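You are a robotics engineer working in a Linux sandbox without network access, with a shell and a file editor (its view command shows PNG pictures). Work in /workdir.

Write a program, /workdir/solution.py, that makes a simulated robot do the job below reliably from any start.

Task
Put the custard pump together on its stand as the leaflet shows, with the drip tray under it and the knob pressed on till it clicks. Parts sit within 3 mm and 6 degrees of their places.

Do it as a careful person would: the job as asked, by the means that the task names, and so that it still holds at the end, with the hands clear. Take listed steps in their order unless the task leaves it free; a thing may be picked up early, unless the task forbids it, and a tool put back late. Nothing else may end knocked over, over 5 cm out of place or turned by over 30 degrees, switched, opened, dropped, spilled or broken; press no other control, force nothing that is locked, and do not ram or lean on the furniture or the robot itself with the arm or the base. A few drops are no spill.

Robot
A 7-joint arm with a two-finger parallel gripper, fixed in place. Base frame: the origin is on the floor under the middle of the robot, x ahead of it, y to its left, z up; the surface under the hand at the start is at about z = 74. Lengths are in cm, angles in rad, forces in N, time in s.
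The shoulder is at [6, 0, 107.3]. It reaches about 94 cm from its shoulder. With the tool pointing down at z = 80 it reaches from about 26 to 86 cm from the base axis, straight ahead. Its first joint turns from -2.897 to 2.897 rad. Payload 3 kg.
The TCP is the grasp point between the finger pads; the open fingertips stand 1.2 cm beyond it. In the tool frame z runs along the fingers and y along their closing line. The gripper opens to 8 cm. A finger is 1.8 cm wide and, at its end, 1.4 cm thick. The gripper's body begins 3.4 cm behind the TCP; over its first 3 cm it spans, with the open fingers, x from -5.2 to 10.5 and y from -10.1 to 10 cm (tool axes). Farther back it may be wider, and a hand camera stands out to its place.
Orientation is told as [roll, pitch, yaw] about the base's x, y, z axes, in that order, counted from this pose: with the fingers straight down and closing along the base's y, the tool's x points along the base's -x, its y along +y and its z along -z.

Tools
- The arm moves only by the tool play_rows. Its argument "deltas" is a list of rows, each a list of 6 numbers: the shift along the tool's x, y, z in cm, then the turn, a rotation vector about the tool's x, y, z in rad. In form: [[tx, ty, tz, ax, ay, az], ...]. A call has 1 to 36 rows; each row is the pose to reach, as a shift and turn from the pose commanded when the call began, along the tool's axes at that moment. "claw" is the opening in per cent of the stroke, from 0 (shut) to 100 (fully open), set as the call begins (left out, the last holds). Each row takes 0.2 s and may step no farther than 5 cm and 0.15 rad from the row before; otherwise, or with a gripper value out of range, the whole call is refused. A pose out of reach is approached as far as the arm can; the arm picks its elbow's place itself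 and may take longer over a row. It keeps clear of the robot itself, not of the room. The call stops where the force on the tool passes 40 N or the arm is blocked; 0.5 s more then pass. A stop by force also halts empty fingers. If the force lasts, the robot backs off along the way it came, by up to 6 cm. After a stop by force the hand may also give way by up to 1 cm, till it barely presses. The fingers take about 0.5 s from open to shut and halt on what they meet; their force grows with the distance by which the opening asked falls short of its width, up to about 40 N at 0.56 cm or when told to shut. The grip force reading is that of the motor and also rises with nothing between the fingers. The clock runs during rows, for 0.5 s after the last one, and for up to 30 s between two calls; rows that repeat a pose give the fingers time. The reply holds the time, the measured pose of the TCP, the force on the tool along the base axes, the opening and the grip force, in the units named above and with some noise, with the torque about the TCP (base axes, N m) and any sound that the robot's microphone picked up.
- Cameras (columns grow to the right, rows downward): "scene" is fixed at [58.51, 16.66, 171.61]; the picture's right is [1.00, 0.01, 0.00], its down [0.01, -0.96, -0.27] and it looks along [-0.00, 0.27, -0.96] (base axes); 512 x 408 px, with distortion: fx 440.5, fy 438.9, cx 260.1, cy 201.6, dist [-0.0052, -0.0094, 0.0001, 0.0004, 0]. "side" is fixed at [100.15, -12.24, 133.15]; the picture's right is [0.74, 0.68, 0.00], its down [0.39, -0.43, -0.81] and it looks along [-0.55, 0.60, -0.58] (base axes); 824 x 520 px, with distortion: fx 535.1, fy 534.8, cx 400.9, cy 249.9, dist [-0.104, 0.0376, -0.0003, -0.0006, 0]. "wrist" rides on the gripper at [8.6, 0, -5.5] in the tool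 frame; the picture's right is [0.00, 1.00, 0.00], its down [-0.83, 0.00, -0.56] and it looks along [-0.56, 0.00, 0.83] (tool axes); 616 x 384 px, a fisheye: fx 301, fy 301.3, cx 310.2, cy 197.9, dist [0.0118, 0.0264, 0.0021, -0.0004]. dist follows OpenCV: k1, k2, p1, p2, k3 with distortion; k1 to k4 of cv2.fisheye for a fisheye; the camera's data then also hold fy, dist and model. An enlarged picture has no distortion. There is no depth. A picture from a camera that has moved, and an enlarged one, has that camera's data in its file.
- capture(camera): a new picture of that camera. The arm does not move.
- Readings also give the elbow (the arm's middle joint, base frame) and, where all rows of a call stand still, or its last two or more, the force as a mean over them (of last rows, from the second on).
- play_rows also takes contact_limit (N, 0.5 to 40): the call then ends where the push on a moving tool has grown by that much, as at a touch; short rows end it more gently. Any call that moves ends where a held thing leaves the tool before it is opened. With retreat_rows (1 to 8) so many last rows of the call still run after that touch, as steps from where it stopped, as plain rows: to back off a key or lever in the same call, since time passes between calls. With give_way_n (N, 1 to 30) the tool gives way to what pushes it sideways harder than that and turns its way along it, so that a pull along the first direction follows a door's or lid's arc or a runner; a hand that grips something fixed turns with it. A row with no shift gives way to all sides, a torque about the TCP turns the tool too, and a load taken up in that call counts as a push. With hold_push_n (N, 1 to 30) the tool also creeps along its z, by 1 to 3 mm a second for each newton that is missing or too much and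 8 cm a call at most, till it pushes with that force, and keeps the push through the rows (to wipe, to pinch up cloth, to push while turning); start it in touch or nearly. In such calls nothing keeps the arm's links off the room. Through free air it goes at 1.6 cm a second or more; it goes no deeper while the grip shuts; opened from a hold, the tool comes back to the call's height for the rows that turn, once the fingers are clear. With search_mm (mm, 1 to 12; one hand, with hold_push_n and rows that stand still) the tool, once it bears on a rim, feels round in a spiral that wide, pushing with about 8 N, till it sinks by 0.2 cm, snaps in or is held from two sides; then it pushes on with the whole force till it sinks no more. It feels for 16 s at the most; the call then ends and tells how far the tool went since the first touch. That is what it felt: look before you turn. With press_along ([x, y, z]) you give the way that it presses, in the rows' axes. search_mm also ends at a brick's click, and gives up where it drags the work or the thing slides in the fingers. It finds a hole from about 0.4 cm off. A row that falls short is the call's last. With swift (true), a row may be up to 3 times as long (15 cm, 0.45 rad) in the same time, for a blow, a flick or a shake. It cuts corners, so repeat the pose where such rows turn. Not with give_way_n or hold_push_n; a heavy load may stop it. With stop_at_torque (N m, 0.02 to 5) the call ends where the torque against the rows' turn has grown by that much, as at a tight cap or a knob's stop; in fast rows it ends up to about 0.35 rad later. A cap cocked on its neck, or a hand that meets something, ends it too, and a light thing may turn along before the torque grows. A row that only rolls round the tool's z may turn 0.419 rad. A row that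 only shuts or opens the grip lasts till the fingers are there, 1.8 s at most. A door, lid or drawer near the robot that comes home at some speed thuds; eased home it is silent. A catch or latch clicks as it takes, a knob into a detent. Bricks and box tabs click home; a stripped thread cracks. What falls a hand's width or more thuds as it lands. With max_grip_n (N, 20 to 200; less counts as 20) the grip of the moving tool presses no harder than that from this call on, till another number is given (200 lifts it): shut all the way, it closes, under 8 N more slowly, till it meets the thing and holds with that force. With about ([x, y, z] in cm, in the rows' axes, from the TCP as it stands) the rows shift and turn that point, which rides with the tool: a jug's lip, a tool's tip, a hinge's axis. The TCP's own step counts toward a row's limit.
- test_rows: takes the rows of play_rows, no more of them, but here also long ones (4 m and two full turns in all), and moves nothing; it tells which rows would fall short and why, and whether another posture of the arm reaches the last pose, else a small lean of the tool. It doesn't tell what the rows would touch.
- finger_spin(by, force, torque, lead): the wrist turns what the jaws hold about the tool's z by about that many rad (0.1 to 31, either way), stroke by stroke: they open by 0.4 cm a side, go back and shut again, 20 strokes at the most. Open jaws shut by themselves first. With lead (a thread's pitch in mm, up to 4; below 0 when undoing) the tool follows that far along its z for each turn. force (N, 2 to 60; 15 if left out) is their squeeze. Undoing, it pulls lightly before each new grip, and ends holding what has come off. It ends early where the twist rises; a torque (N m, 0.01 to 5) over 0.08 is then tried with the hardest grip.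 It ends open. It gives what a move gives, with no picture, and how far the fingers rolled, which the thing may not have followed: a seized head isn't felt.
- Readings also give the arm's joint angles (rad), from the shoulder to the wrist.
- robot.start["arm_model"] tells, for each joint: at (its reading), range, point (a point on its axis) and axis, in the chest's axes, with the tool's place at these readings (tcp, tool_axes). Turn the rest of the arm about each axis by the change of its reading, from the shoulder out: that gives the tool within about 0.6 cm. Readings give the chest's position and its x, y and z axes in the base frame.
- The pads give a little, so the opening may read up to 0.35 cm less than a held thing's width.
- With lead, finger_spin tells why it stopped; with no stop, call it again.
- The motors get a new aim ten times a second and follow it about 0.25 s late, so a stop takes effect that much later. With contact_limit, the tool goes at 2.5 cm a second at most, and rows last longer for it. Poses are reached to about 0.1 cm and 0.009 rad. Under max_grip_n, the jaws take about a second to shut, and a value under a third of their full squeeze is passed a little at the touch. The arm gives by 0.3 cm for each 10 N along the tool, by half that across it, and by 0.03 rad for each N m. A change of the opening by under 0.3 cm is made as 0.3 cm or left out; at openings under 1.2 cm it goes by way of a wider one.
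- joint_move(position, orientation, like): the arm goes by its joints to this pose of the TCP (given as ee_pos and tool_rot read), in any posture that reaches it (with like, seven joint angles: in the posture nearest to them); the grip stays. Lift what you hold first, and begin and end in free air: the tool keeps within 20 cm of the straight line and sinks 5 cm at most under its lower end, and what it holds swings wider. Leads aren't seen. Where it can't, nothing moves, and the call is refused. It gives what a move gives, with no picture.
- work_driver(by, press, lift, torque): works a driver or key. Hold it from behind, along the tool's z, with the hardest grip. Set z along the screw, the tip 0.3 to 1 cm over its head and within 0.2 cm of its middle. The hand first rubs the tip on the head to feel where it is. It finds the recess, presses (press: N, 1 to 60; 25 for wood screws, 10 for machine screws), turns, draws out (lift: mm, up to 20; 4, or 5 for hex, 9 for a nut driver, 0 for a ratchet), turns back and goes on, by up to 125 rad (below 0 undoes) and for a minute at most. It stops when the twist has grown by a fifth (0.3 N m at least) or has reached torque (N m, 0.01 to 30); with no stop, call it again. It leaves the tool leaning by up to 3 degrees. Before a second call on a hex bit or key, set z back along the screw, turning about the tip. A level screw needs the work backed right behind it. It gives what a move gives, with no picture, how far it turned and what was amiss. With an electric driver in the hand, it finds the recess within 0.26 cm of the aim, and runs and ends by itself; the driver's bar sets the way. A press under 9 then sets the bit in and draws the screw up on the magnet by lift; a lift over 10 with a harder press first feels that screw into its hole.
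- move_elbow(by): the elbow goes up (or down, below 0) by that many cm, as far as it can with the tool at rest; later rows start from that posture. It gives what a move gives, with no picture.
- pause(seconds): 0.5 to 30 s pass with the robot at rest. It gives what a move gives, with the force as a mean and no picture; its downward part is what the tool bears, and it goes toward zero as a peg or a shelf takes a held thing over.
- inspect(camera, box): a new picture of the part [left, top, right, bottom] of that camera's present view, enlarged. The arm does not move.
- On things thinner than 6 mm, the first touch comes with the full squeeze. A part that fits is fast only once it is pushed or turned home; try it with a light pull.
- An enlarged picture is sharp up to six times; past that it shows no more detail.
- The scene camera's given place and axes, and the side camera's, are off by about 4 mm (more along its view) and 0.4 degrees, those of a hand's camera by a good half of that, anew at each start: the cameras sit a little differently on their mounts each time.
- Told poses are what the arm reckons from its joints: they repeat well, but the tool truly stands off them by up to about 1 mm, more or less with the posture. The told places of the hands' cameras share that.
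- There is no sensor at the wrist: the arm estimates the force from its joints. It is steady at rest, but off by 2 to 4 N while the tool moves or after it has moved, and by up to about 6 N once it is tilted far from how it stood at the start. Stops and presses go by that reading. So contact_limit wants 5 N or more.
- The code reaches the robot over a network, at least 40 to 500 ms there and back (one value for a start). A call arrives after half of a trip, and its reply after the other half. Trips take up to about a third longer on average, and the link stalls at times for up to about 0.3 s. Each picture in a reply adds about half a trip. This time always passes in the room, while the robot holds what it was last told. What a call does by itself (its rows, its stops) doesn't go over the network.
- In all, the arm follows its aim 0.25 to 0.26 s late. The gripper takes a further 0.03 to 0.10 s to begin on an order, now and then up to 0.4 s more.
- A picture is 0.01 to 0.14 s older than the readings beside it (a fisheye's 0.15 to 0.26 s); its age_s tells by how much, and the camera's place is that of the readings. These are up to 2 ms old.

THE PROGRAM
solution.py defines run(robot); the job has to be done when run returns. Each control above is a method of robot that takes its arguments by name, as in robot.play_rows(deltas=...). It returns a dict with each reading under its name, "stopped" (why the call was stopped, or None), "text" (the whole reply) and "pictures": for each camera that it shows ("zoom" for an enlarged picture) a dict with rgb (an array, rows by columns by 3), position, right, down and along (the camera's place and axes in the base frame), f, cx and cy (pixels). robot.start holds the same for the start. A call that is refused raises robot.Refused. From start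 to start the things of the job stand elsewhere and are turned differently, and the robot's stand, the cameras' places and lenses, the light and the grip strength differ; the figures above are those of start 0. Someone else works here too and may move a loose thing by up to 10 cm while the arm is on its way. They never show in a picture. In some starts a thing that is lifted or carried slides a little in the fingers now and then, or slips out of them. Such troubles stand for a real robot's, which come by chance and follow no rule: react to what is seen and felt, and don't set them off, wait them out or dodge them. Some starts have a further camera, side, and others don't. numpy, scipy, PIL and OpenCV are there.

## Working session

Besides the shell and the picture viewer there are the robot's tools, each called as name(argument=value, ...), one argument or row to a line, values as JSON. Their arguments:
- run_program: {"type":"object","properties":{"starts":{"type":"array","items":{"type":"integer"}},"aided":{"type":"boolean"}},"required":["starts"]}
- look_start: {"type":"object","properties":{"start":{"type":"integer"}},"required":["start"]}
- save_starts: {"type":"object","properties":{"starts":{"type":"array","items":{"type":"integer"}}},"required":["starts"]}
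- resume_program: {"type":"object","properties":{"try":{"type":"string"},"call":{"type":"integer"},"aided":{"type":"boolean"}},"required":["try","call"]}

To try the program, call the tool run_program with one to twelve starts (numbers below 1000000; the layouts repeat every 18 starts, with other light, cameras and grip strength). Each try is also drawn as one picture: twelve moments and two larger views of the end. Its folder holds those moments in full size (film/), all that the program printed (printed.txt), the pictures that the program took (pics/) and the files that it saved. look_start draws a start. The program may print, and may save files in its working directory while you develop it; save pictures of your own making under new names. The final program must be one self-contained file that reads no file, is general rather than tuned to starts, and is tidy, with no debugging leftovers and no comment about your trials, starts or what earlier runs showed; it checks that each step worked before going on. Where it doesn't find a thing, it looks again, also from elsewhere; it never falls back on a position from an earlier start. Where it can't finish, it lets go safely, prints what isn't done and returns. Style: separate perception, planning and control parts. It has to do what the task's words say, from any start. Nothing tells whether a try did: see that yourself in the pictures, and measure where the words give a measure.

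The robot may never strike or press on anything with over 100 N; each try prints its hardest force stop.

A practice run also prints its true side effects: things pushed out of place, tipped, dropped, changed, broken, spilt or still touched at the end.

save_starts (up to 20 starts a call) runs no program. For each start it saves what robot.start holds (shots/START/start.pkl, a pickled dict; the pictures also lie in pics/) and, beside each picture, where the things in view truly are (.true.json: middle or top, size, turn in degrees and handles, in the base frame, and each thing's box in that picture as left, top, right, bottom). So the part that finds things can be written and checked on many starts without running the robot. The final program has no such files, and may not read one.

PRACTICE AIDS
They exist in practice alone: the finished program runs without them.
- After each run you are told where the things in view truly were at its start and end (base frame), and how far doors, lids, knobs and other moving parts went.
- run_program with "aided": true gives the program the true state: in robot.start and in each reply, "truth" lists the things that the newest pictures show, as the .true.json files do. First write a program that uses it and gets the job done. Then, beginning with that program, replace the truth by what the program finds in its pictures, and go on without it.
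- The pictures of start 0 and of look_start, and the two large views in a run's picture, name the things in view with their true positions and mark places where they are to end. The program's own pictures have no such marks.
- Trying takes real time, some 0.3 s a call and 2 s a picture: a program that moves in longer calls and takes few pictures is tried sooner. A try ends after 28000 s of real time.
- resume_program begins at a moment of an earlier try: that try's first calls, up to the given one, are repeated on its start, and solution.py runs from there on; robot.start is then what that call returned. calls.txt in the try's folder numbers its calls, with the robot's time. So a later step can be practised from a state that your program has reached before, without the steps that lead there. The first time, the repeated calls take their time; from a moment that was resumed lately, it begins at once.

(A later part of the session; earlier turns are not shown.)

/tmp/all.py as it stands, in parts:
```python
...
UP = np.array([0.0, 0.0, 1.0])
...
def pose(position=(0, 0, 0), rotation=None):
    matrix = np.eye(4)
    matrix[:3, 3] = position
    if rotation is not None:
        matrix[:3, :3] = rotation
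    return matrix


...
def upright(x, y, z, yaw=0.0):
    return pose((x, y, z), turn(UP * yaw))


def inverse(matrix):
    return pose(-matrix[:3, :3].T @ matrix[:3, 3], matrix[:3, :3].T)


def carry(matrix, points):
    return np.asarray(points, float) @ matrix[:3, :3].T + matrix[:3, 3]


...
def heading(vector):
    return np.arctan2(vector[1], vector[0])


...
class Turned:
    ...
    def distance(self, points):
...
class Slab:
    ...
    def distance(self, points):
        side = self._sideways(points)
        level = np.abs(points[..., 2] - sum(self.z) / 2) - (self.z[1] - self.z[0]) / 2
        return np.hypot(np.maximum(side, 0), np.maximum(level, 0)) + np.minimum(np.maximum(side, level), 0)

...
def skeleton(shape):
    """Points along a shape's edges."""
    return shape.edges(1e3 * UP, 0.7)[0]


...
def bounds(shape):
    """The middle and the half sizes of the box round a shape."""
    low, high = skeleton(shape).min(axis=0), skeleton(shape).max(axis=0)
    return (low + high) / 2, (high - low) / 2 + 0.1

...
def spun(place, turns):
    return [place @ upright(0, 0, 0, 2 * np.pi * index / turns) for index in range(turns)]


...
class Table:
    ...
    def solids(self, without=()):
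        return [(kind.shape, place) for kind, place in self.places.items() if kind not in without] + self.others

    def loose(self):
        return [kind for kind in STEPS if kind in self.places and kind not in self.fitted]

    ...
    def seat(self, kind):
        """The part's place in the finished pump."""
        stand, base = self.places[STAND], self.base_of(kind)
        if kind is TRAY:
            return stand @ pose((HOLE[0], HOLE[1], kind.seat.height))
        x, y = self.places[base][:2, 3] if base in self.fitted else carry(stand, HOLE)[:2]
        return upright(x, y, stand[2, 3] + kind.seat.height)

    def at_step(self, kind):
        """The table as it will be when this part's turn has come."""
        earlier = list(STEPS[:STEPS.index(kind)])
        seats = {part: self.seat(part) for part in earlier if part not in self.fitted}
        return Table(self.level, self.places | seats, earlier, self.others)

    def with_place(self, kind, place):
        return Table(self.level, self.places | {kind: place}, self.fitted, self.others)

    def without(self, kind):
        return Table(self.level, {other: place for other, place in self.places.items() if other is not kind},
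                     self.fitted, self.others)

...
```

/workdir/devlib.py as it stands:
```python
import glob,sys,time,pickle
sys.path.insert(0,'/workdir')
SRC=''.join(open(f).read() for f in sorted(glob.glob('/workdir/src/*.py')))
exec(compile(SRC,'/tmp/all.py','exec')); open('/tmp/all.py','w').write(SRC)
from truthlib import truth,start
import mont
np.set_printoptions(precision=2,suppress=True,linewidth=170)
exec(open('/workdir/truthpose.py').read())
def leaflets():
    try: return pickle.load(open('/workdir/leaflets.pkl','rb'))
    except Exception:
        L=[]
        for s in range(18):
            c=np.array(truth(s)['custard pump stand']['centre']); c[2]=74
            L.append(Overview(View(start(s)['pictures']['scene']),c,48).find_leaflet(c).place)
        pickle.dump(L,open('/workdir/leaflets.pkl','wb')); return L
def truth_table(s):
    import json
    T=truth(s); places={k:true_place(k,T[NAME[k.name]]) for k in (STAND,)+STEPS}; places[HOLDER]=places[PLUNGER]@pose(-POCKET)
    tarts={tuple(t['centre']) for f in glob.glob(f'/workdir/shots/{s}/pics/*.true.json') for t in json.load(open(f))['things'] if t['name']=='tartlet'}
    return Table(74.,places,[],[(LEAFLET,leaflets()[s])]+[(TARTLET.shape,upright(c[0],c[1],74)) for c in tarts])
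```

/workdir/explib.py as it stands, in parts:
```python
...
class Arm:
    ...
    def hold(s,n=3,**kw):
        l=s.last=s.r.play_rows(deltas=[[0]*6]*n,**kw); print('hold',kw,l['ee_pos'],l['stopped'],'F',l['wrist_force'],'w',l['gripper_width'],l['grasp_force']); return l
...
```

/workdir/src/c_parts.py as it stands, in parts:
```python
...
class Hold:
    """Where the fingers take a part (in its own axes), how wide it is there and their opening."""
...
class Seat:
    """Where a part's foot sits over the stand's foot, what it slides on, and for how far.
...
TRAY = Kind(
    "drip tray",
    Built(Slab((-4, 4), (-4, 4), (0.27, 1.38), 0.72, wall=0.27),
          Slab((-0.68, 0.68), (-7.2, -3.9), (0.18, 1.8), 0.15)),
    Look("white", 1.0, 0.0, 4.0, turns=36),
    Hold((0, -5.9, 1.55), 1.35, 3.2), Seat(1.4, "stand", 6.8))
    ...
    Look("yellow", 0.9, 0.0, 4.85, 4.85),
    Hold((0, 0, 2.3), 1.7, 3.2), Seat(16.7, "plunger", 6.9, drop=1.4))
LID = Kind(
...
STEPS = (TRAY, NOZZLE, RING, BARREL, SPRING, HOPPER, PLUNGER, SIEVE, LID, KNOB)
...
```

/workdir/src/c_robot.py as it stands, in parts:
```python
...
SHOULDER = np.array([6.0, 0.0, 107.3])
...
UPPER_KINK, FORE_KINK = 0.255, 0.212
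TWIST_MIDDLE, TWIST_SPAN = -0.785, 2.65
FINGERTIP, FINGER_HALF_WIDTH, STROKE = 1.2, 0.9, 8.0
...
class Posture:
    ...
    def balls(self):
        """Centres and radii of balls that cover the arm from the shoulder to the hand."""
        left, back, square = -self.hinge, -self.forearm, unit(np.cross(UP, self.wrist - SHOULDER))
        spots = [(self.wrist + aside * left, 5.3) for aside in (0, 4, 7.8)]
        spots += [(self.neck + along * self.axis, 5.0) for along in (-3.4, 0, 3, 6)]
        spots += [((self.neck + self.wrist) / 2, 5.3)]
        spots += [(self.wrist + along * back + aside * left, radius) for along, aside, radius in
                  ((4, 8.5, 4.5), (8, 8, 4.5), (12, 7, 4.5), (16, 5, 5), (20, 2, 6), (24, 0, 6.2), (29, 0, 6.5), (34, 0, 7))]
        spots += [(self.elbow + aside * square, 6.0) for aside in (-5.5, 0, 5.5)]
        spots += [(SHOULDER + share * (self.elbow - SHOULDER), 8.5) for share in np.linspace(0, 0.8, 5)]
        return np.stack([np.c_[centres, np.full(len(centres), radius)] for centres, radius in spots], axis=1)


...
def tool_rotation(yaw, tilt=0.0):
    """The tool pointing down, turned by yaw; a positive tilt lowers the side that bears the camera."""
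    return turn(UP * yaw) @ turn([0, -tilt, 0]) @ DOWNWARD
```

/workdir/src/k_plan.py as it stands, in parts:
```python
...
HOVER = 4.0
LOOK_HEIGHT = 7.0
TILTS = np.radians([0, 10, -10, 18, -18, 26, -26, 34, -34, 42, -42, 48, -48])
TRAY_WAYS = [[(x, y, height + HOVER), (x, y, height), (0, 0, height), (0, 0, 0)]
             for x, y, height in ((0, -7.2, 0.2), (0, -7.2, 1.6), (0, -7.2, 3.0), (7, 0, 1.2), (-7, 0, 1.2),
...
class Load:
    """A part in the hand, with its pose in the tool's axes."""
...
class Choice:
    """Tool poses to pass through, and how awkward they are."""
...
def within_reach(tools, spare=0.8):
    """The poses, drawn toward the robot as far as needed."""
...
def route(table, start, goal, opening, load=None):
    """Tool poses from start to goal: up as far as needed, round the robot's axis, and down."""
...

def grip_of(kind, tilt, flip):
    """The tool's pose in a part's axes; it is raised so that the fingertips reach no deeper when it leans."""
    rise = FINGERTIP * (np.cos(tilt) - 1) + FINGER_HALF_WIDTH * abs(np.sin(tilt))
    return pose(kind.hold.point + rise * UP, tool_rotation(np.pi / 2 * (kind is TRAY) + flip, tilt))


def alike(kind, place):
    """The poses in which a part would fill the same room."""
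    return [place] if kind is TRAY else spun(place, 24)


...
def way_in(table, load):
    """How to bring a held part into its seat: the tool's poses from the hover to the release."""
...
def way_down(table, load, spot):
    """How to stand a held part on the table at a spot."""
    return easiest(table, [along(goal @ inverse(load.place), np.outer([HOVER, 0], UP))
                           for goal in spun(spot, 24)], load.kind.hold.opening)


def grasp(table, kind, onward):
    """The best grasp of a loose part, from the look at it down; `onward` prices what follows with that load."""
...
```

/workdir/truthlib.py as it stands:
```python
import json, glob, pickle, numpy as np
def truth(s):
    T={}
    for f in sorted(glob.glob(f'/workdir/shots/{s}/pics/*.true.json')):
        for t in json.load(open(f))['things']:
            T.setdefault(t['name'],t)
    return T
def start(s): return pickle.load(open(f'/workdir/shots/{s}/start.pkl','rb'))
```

View /workdir/pics/a.png

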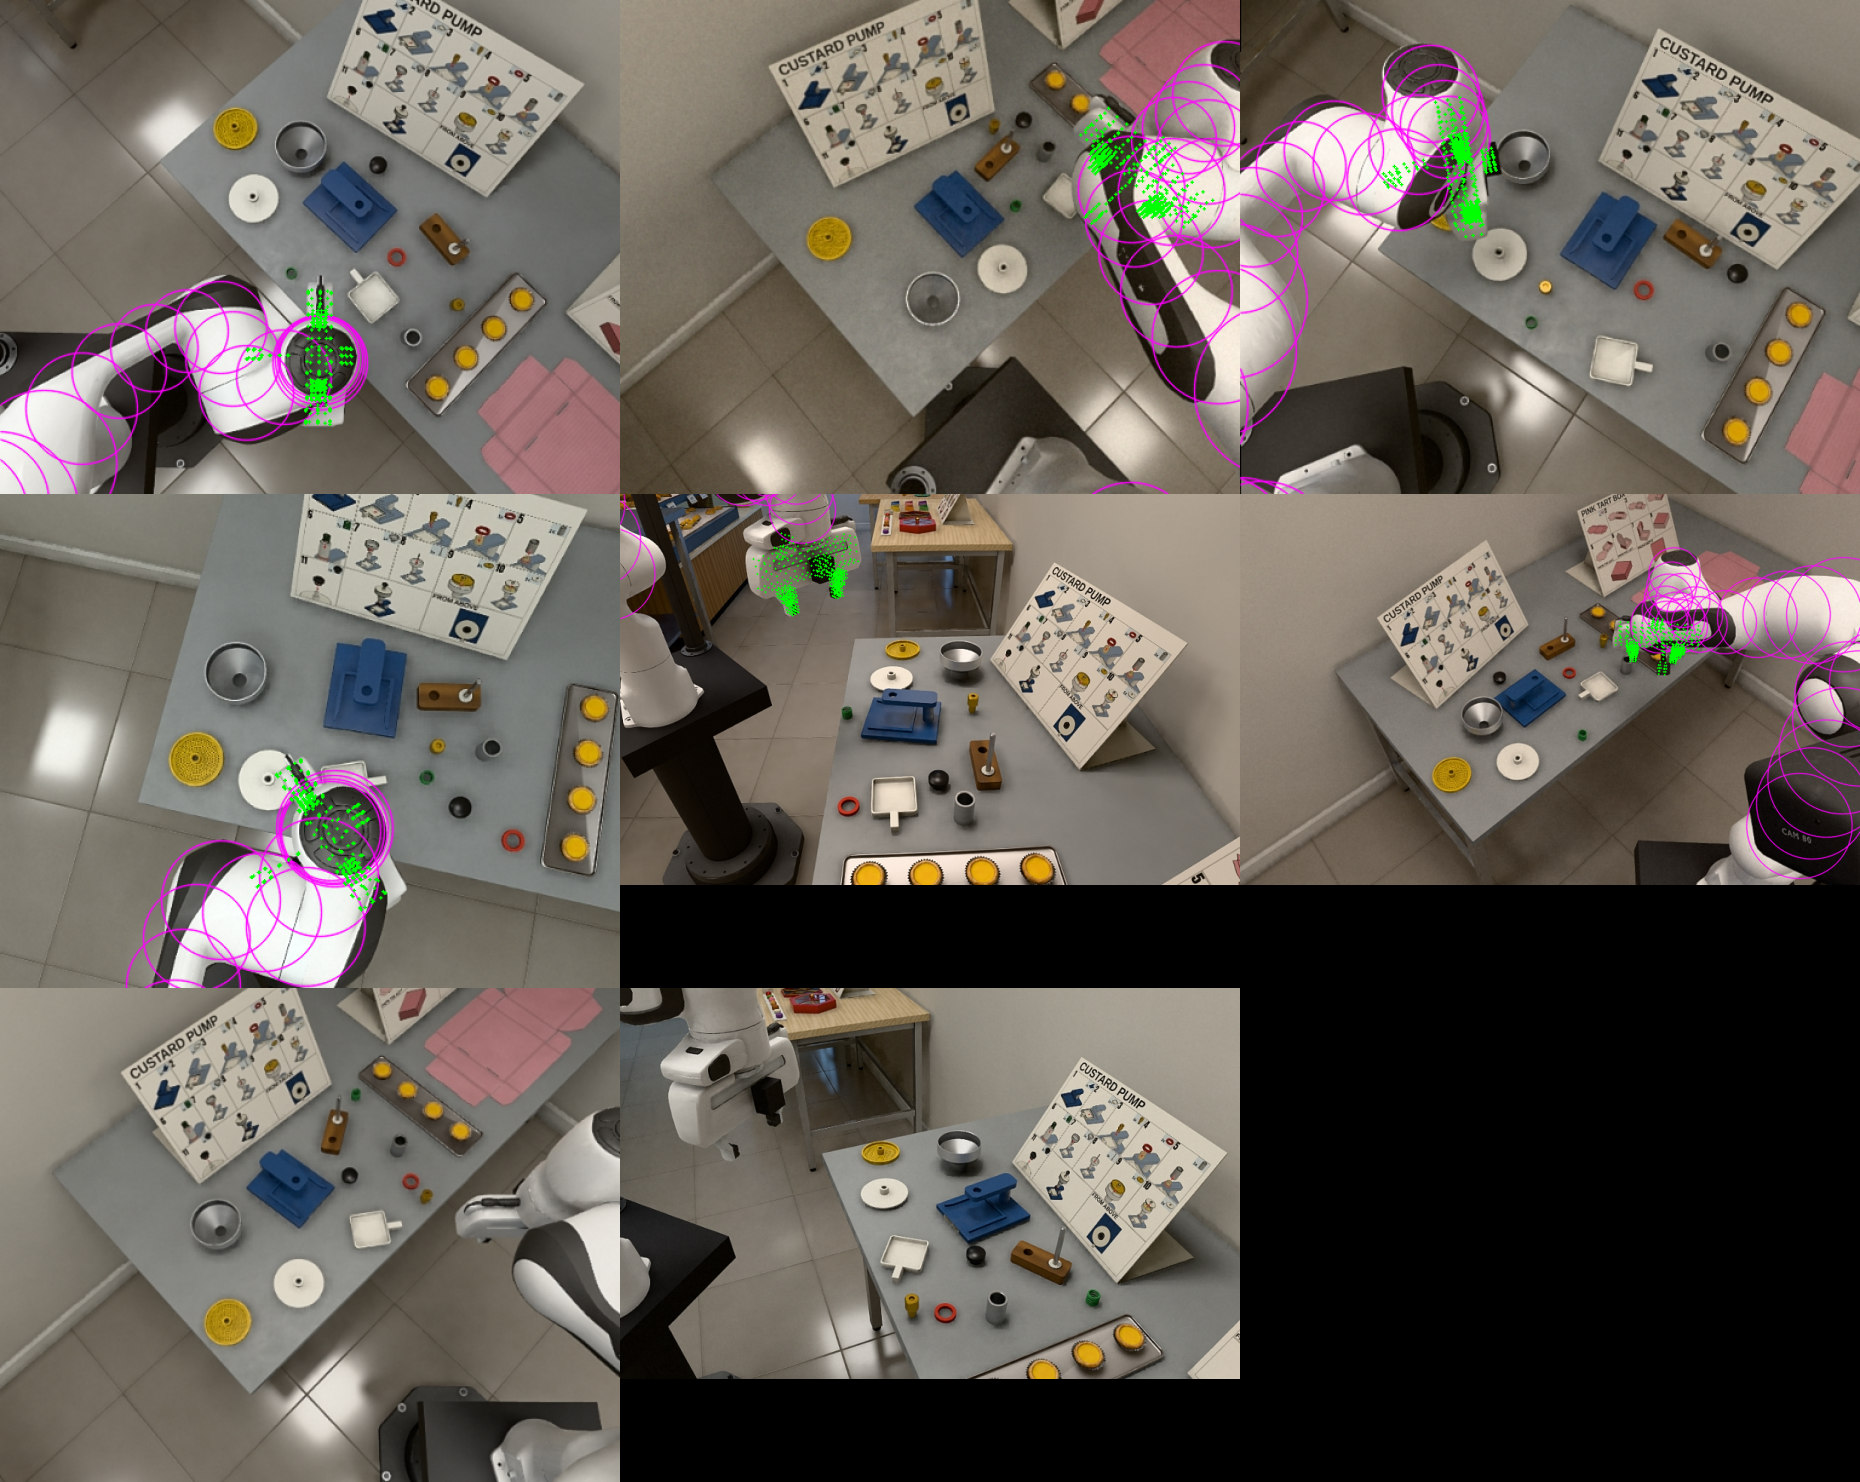

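```bash
cd /workdir && python3 - <<'EOF'
s=open('src/c_robot.py').read()
s=s.replace("for aside in (0, 4, 7.8)]","for aside in (-3.3, 0, 4, 7.8)]").replace("-0.785, 2.65","-0.785, 2.7")
open('src/c_robot.py','w').write(s)
s=open('src/k_plan.py').read()
old=s[s.index("def grip_of"):s.index("def alike")]
s=s.replace(old,'''def grip_of(kind, tilt, flip):
    """The tool's pose in a part's axes. It leans about the pads' outer end, which reaches no deeper for it."""
    pivot = 0.7
    rise = (FINGERTIP - pivot) * np.cos(tilt) + FINGER_HALF_WIDTH * abs(np.sin(tilt)) - FINGERTIP
    rotation = tool_rotation(np.pi / 2 * (kind is TRAY) + flip, tilt)
    return pose(kind.hold.point + rise * UP, rotation) @ pose(-pivot * UP)


''')
s=s.replace("for goal in spun(spot, 24)], load","for goal in alike(load.kind, spot)], load")
s+='''

def free_spots(table, kind):
    """Places among the things on the table where a part could stand, nearest and roomiest first."""
    rest = table.without(kind)
    corners = np.vstack([carry(place, skeleton(shape)) for shape, place in rest.solids()])
    hull = cv2.convexHull(np.float32(corners[corners[:, 2] < table.level + 2.6, :2]))
    low, high = hull.min(axis=(0, 1)), hull.max(axis=(0, 1))
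    radius = np.linalg.norm(bounds(kind.shape)[1][:2]) * 0.8
    points = np.array([(x, y, table.level) for x in np.arange(low[0], high[0], 2.5) for y in np.arange(low[1], high[1], 2.5)
                       if cv2.pointPolygonTest(hull, (float(x), float(y)), True) > 0.5 * radius + 1])
    room = np.min([shape.distance(carry(inverse(place), points + 0.7 * UP)) for shape, place in rest.solids()], axis=0)
    reach = np.linalg.norm((points - SHOULDER)[:, :2], axis=1)
    cost = (0.1 * np.linalg.norm(points - table.places[kind][:3, 3], axis=1) + np.maximum(radius + 7 - room, 0)
            + 0.5 * np.maximum(np.abs(reach - 60) - 12, 0))
    yaws = heading(table.seat(kind)[:, 0]) + np.array([0, 0.9, -0.9] if kind is TRAY else [0])
    middle = bounds(kind.shape)[0] * [1, 1, 0]
    return [upright(*points[index], yaw) @ pose(-middle) for index in np.argsort(cost)[:12]
            if room[index] > radius + 1.5 for yaw in yaws]


def fitting_cost(table, kind):
    return grasp(table.at_step(kind), kind, way_in).cost


def graspable(table, kind):
    return np.isfinite(grasp(table, kind, lambda rest, load: Choice(0.0)).cost)


def set_aside(table, moved, for_kind):
    """A spot for one part that makes another (or itself) easy to fit, or None."""
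    if graspable(table, moved):
        for spot in free_spots(table, moved):
            after = table.with_place(moved, spot)
            possible = fitting_cost(after, moved) < AWKWARD and (moved is for_kind or graspable(after, for_kind))
            if possible and np.isfinite(grasp(table, moved, lambda rest, load: way_down(rest, load, spot)).cost):
                return spot
    return None


def preparation(table, kind):
    """The part and spot of a move that should come before this part is fitted, or None."""
    for later in table.loose():
        then = table.at_step(later)
        for other in then.loose()[1:]:
            then = then.without(other)
        if later is not kind and not graspable(then, later) and (spot := set_aside(table, later, later)) is not None:
            return later, spot
    if fitting_cost(table, kind) < AWKWARD:
        return None
    ends = [table.places[kind][:3, 3], table.seat(kind)[:3, 3]]
    for moved in sorted(table.loose(), key=lambda other: np.linalg.norm(ends - table.places[other][:3, 3], axis=1).min()):
        helps = moved is kind or graspable(table.without(moved), kind) and not graspable(table, kind)
        if (helps or fitting_cost(table.without(moved), kind) < AWKWARD) and (spot := set_aside(table, moved, kind)) is not None:
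            return moved, spot
    return None
'''
s=s.replace("LOOK_HEIGHT = 7.0\n","LOOK_HEIGHT = 7.0\nAWKWARD = 18.0\n")
open('src/k_plan.py','w').write(s)
s=open('src/c_parts.py').read()
s=s.replace('Hold((0, 0, 2.3), 1.7, 3.2), Seat(16.7, "plunger", 6.9, drop=1.4)','Hold((0, 0, 2.45), 1.7, 3.2), Seat(16.7, "plunger", 6.9, drop=1.6)')
open('src/c_parts.py','w').write(s)
EOF
cat > test_plan.py <<'EOF'
exec(open('/workdir/devlib.py').read())
for s in map(int,sys.argv[1:]):
    t=truth_table(s); out=[]; t0=time.time()
    for k in STEPS:
        for _ in range(4):
            p=preparation(t,k)
            if p is None: break
            out.append('[%s -> %s]'%(p[0].name,(p[1]-t.places[p[0]])[:2,3].round())); t.places[p[0]]=p[1]
        g=grasp(t,k,way_in)
        if g.tools is None: out.append(k.name.split()[-1][:4]+' NONE')
        else:
            tool=g.tools[-1]; ld=Load(k,inverse(tool)@t.places[k]); w=way_in(t.without(k),ld)
            try: r=route(t.without(k),within_reach([g.tools[0]])[0],w.tools[0],k.hold.opening,ld); z='%d'%r[:,2,3].max()
            except Trouble: z='NOROUTE'
            out.append('%s %d/%.0f/%s'%(k.name.split()[-1][:4],round(np.degrees(np.arcsin(-tool[2,0]))),g.cost,z)+(str((inverse(t.seat(k))@w.tools[1]@ld.place)[:3,3].round(1)) if k is TRAY else ''))
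        t.places[k]=t.seat(k); t.fitted.append(k)
    print(s,' '.join(out),'%.0fs'%(time.time()-t0))
EOF
export OMP_NUM_THREADS=1 OPENBLAS_NUM_THREADS=1; python3 test_plan.py $(seq 0 8) > /tmp/a & python3 test_plan.py $(seq 9 17) > /tmp/b; wait; cat /tmp/a /tmp/b
```

```text
0 tray 18/14/89[-0.  -7.2  3. ] nozz 0/3/89 ring 0/7/89 barr 0/1/92 spri 0/4/94 hopp 0/1/98 plun 0/1/107 siev 0/5/104 lid 0/5/103 knob -10/3/103 9s
1 tray 10/8/82[ 0.  -7.2  0.2] nozz 0/4/89 ring 0/7/89 barr 18/4/92 spri 0/4/94 hopp 0/1/98 plun 0/1/107 siev 0/5/104 lid 0/5/103 knob 0/2/103 11s
2 [drip tray -> [1. 2.]] tray 10/8/85[ 0.  -7.2  1.6] nozz 0/3/92 ring 0/7/89 barr 0/1/92 spri 0/4/94 hopp 0/1/98 plun 0/1/107 siev 0/5/104 lid 0/5/103 knob 0/2/103 13s
3 tray 10/8/82[ 0.  -7.2  0.2] nozz 0/3/89 ring 0/7/89 barr 0/1/92 [plunger -> [-28.   2.]] spri -42/18/94 hopp 0/1/98 plun 0/1/107 siev 0/5/104 lid 0/5/103 knob 0/3/103 11s
4 tray 10/12/86[ 0.  -7.2  3. ] nozz -10/5/90 ring 0/7/89 barr 0/1/92 spri 0/4/94 hopp 0/1/98 plun 0/1/107 siev 0/5/104 lid 0/5/103 knob 0/2/103 10s
5 tray 10/8/82[ 0.  -7.2  0.2] nozz 0/3/89 ring 0/7/89 barr 0/1/92 spri 0/4/94 hopp 0/1/98 plun 10/2/107 siev 0/5/104 lid 0/5/103 knob -10/3/103 9s
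6 tray 10/10/85[-0.  -7.2  1.6] nozz 0/3/89 ring 0/7/89 barr 0/1/92 spri 0/4/94 hopp 0/1/98 plun 0/1/107 siev 0/5/104 lid 0/5/103 knob -18/6/103 10s
7 [knob -> [-19. -17.]] tray -10/11/87[ 0.  -7.2  1.6] nozz 0/3/89 ring 0/7/89 barr 0/1/92 spri 0/4/94 hopp 0/1/98 plun 10/3/107 siev 0/5/104 lid 0/5/103 knob 0/2/103 14s
8 tray 10/11/87[ 7.  -0.   1.2] nozz 0/3/89 ring 0/7/89 barr 0/1/92 spri 0/4/94 hopp 0/1/98 plun 0/1/107 siev 0/5/104 lid 0/5/103 knob 10/5/103 9s
9 [drip tray -> [4. 6.]] tray 10/8/85[-0.  -7.2  1.6] nozz 0/3/89 ring 0/7/89 barr 0/1/92 spri 10/7/94 hopp 0/1/98 plun 0/1/107 siev 0/5/104 lid 0/5/103 knob 18/5/103 10s
10 tray -10/11/82[ 7.  -0.   1.2] nozz 0/4/89 ring 0/7/89 barr 18/4/92 spri 0/4/94 hopp 0/1/98 plun 0/1/107 siev 0/5/104 lid 0/5/103 knob 0/2/103 11s
11 [drip tray -> [ 5. -4.]] tray 10/12/82[ 0.  -7.2  0.2] nozz -10/6/92 ring 0/8/89 barr 0/1/92 spri 0/4/94 hopp 0/1/98 plun 0/1/107 siev 0/5/104 lid 0/5/103 knob 0/2/103 12s
12 [drip tray -> [ 2. 10.]] tray 10/13/82[7.  0.  1.2] nozz 0/3/89 ring 0/7/89 barr 0/2/92 spri 0/4/94 hopp 0/1/98 plun 0/1/107 siev 0/5/104 lid 0/5/103 knob 0/2/103 12s
13 tray 10/8/82[ 0.  -7.2  0.2] nozz 18/8/90 ring 10/8/89 barr 0/1/92 spri 0/4/94 hopp 0/1/98 plun 0/1/107 siev 0/5/104 lid 0/5/103 knob 0/2/103 9s
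14 tray 10/8/82[ 0.  -7.2  0.2] nozz 0/3/89 ring 0/7/89 barr 0/1/92 spri 0/4/94 hopp 0/1/98 plun 0/1/107 siev 0/5/104 lid 0/5/103 knob 0/2/103 10s
15 tray 10/11/86[ 0.  -7.2  3. ] nozz 10/4/90 ring 0/7/89 barr 0/1/92 spri 0/4/94 hopp 0/1/98 plun 0/1/107 siev 0/5/104 lid 0/5/103 knob 0/2/103 10s
16 tray -10/8/82[ 0.  -7.2  0.2] nozz 0/3/89 ring 0/7/89 barr 0/1/92 spri 0/4/94 hopp 0/1/98 plun 0/1/107 siev 0/5/104 lid 0/5/103 knob 26/9/103 9s
17 tray -10/13/87[-7.  -0.   1.2] nozz 10/4/90 ring 0/7/89 barr 18/7/92 spri 0/4/94 hopp 0/1/98 plun 10/2/107 siev 0/5/104 lid 0/5/103 knob 0/3/103 10s
```

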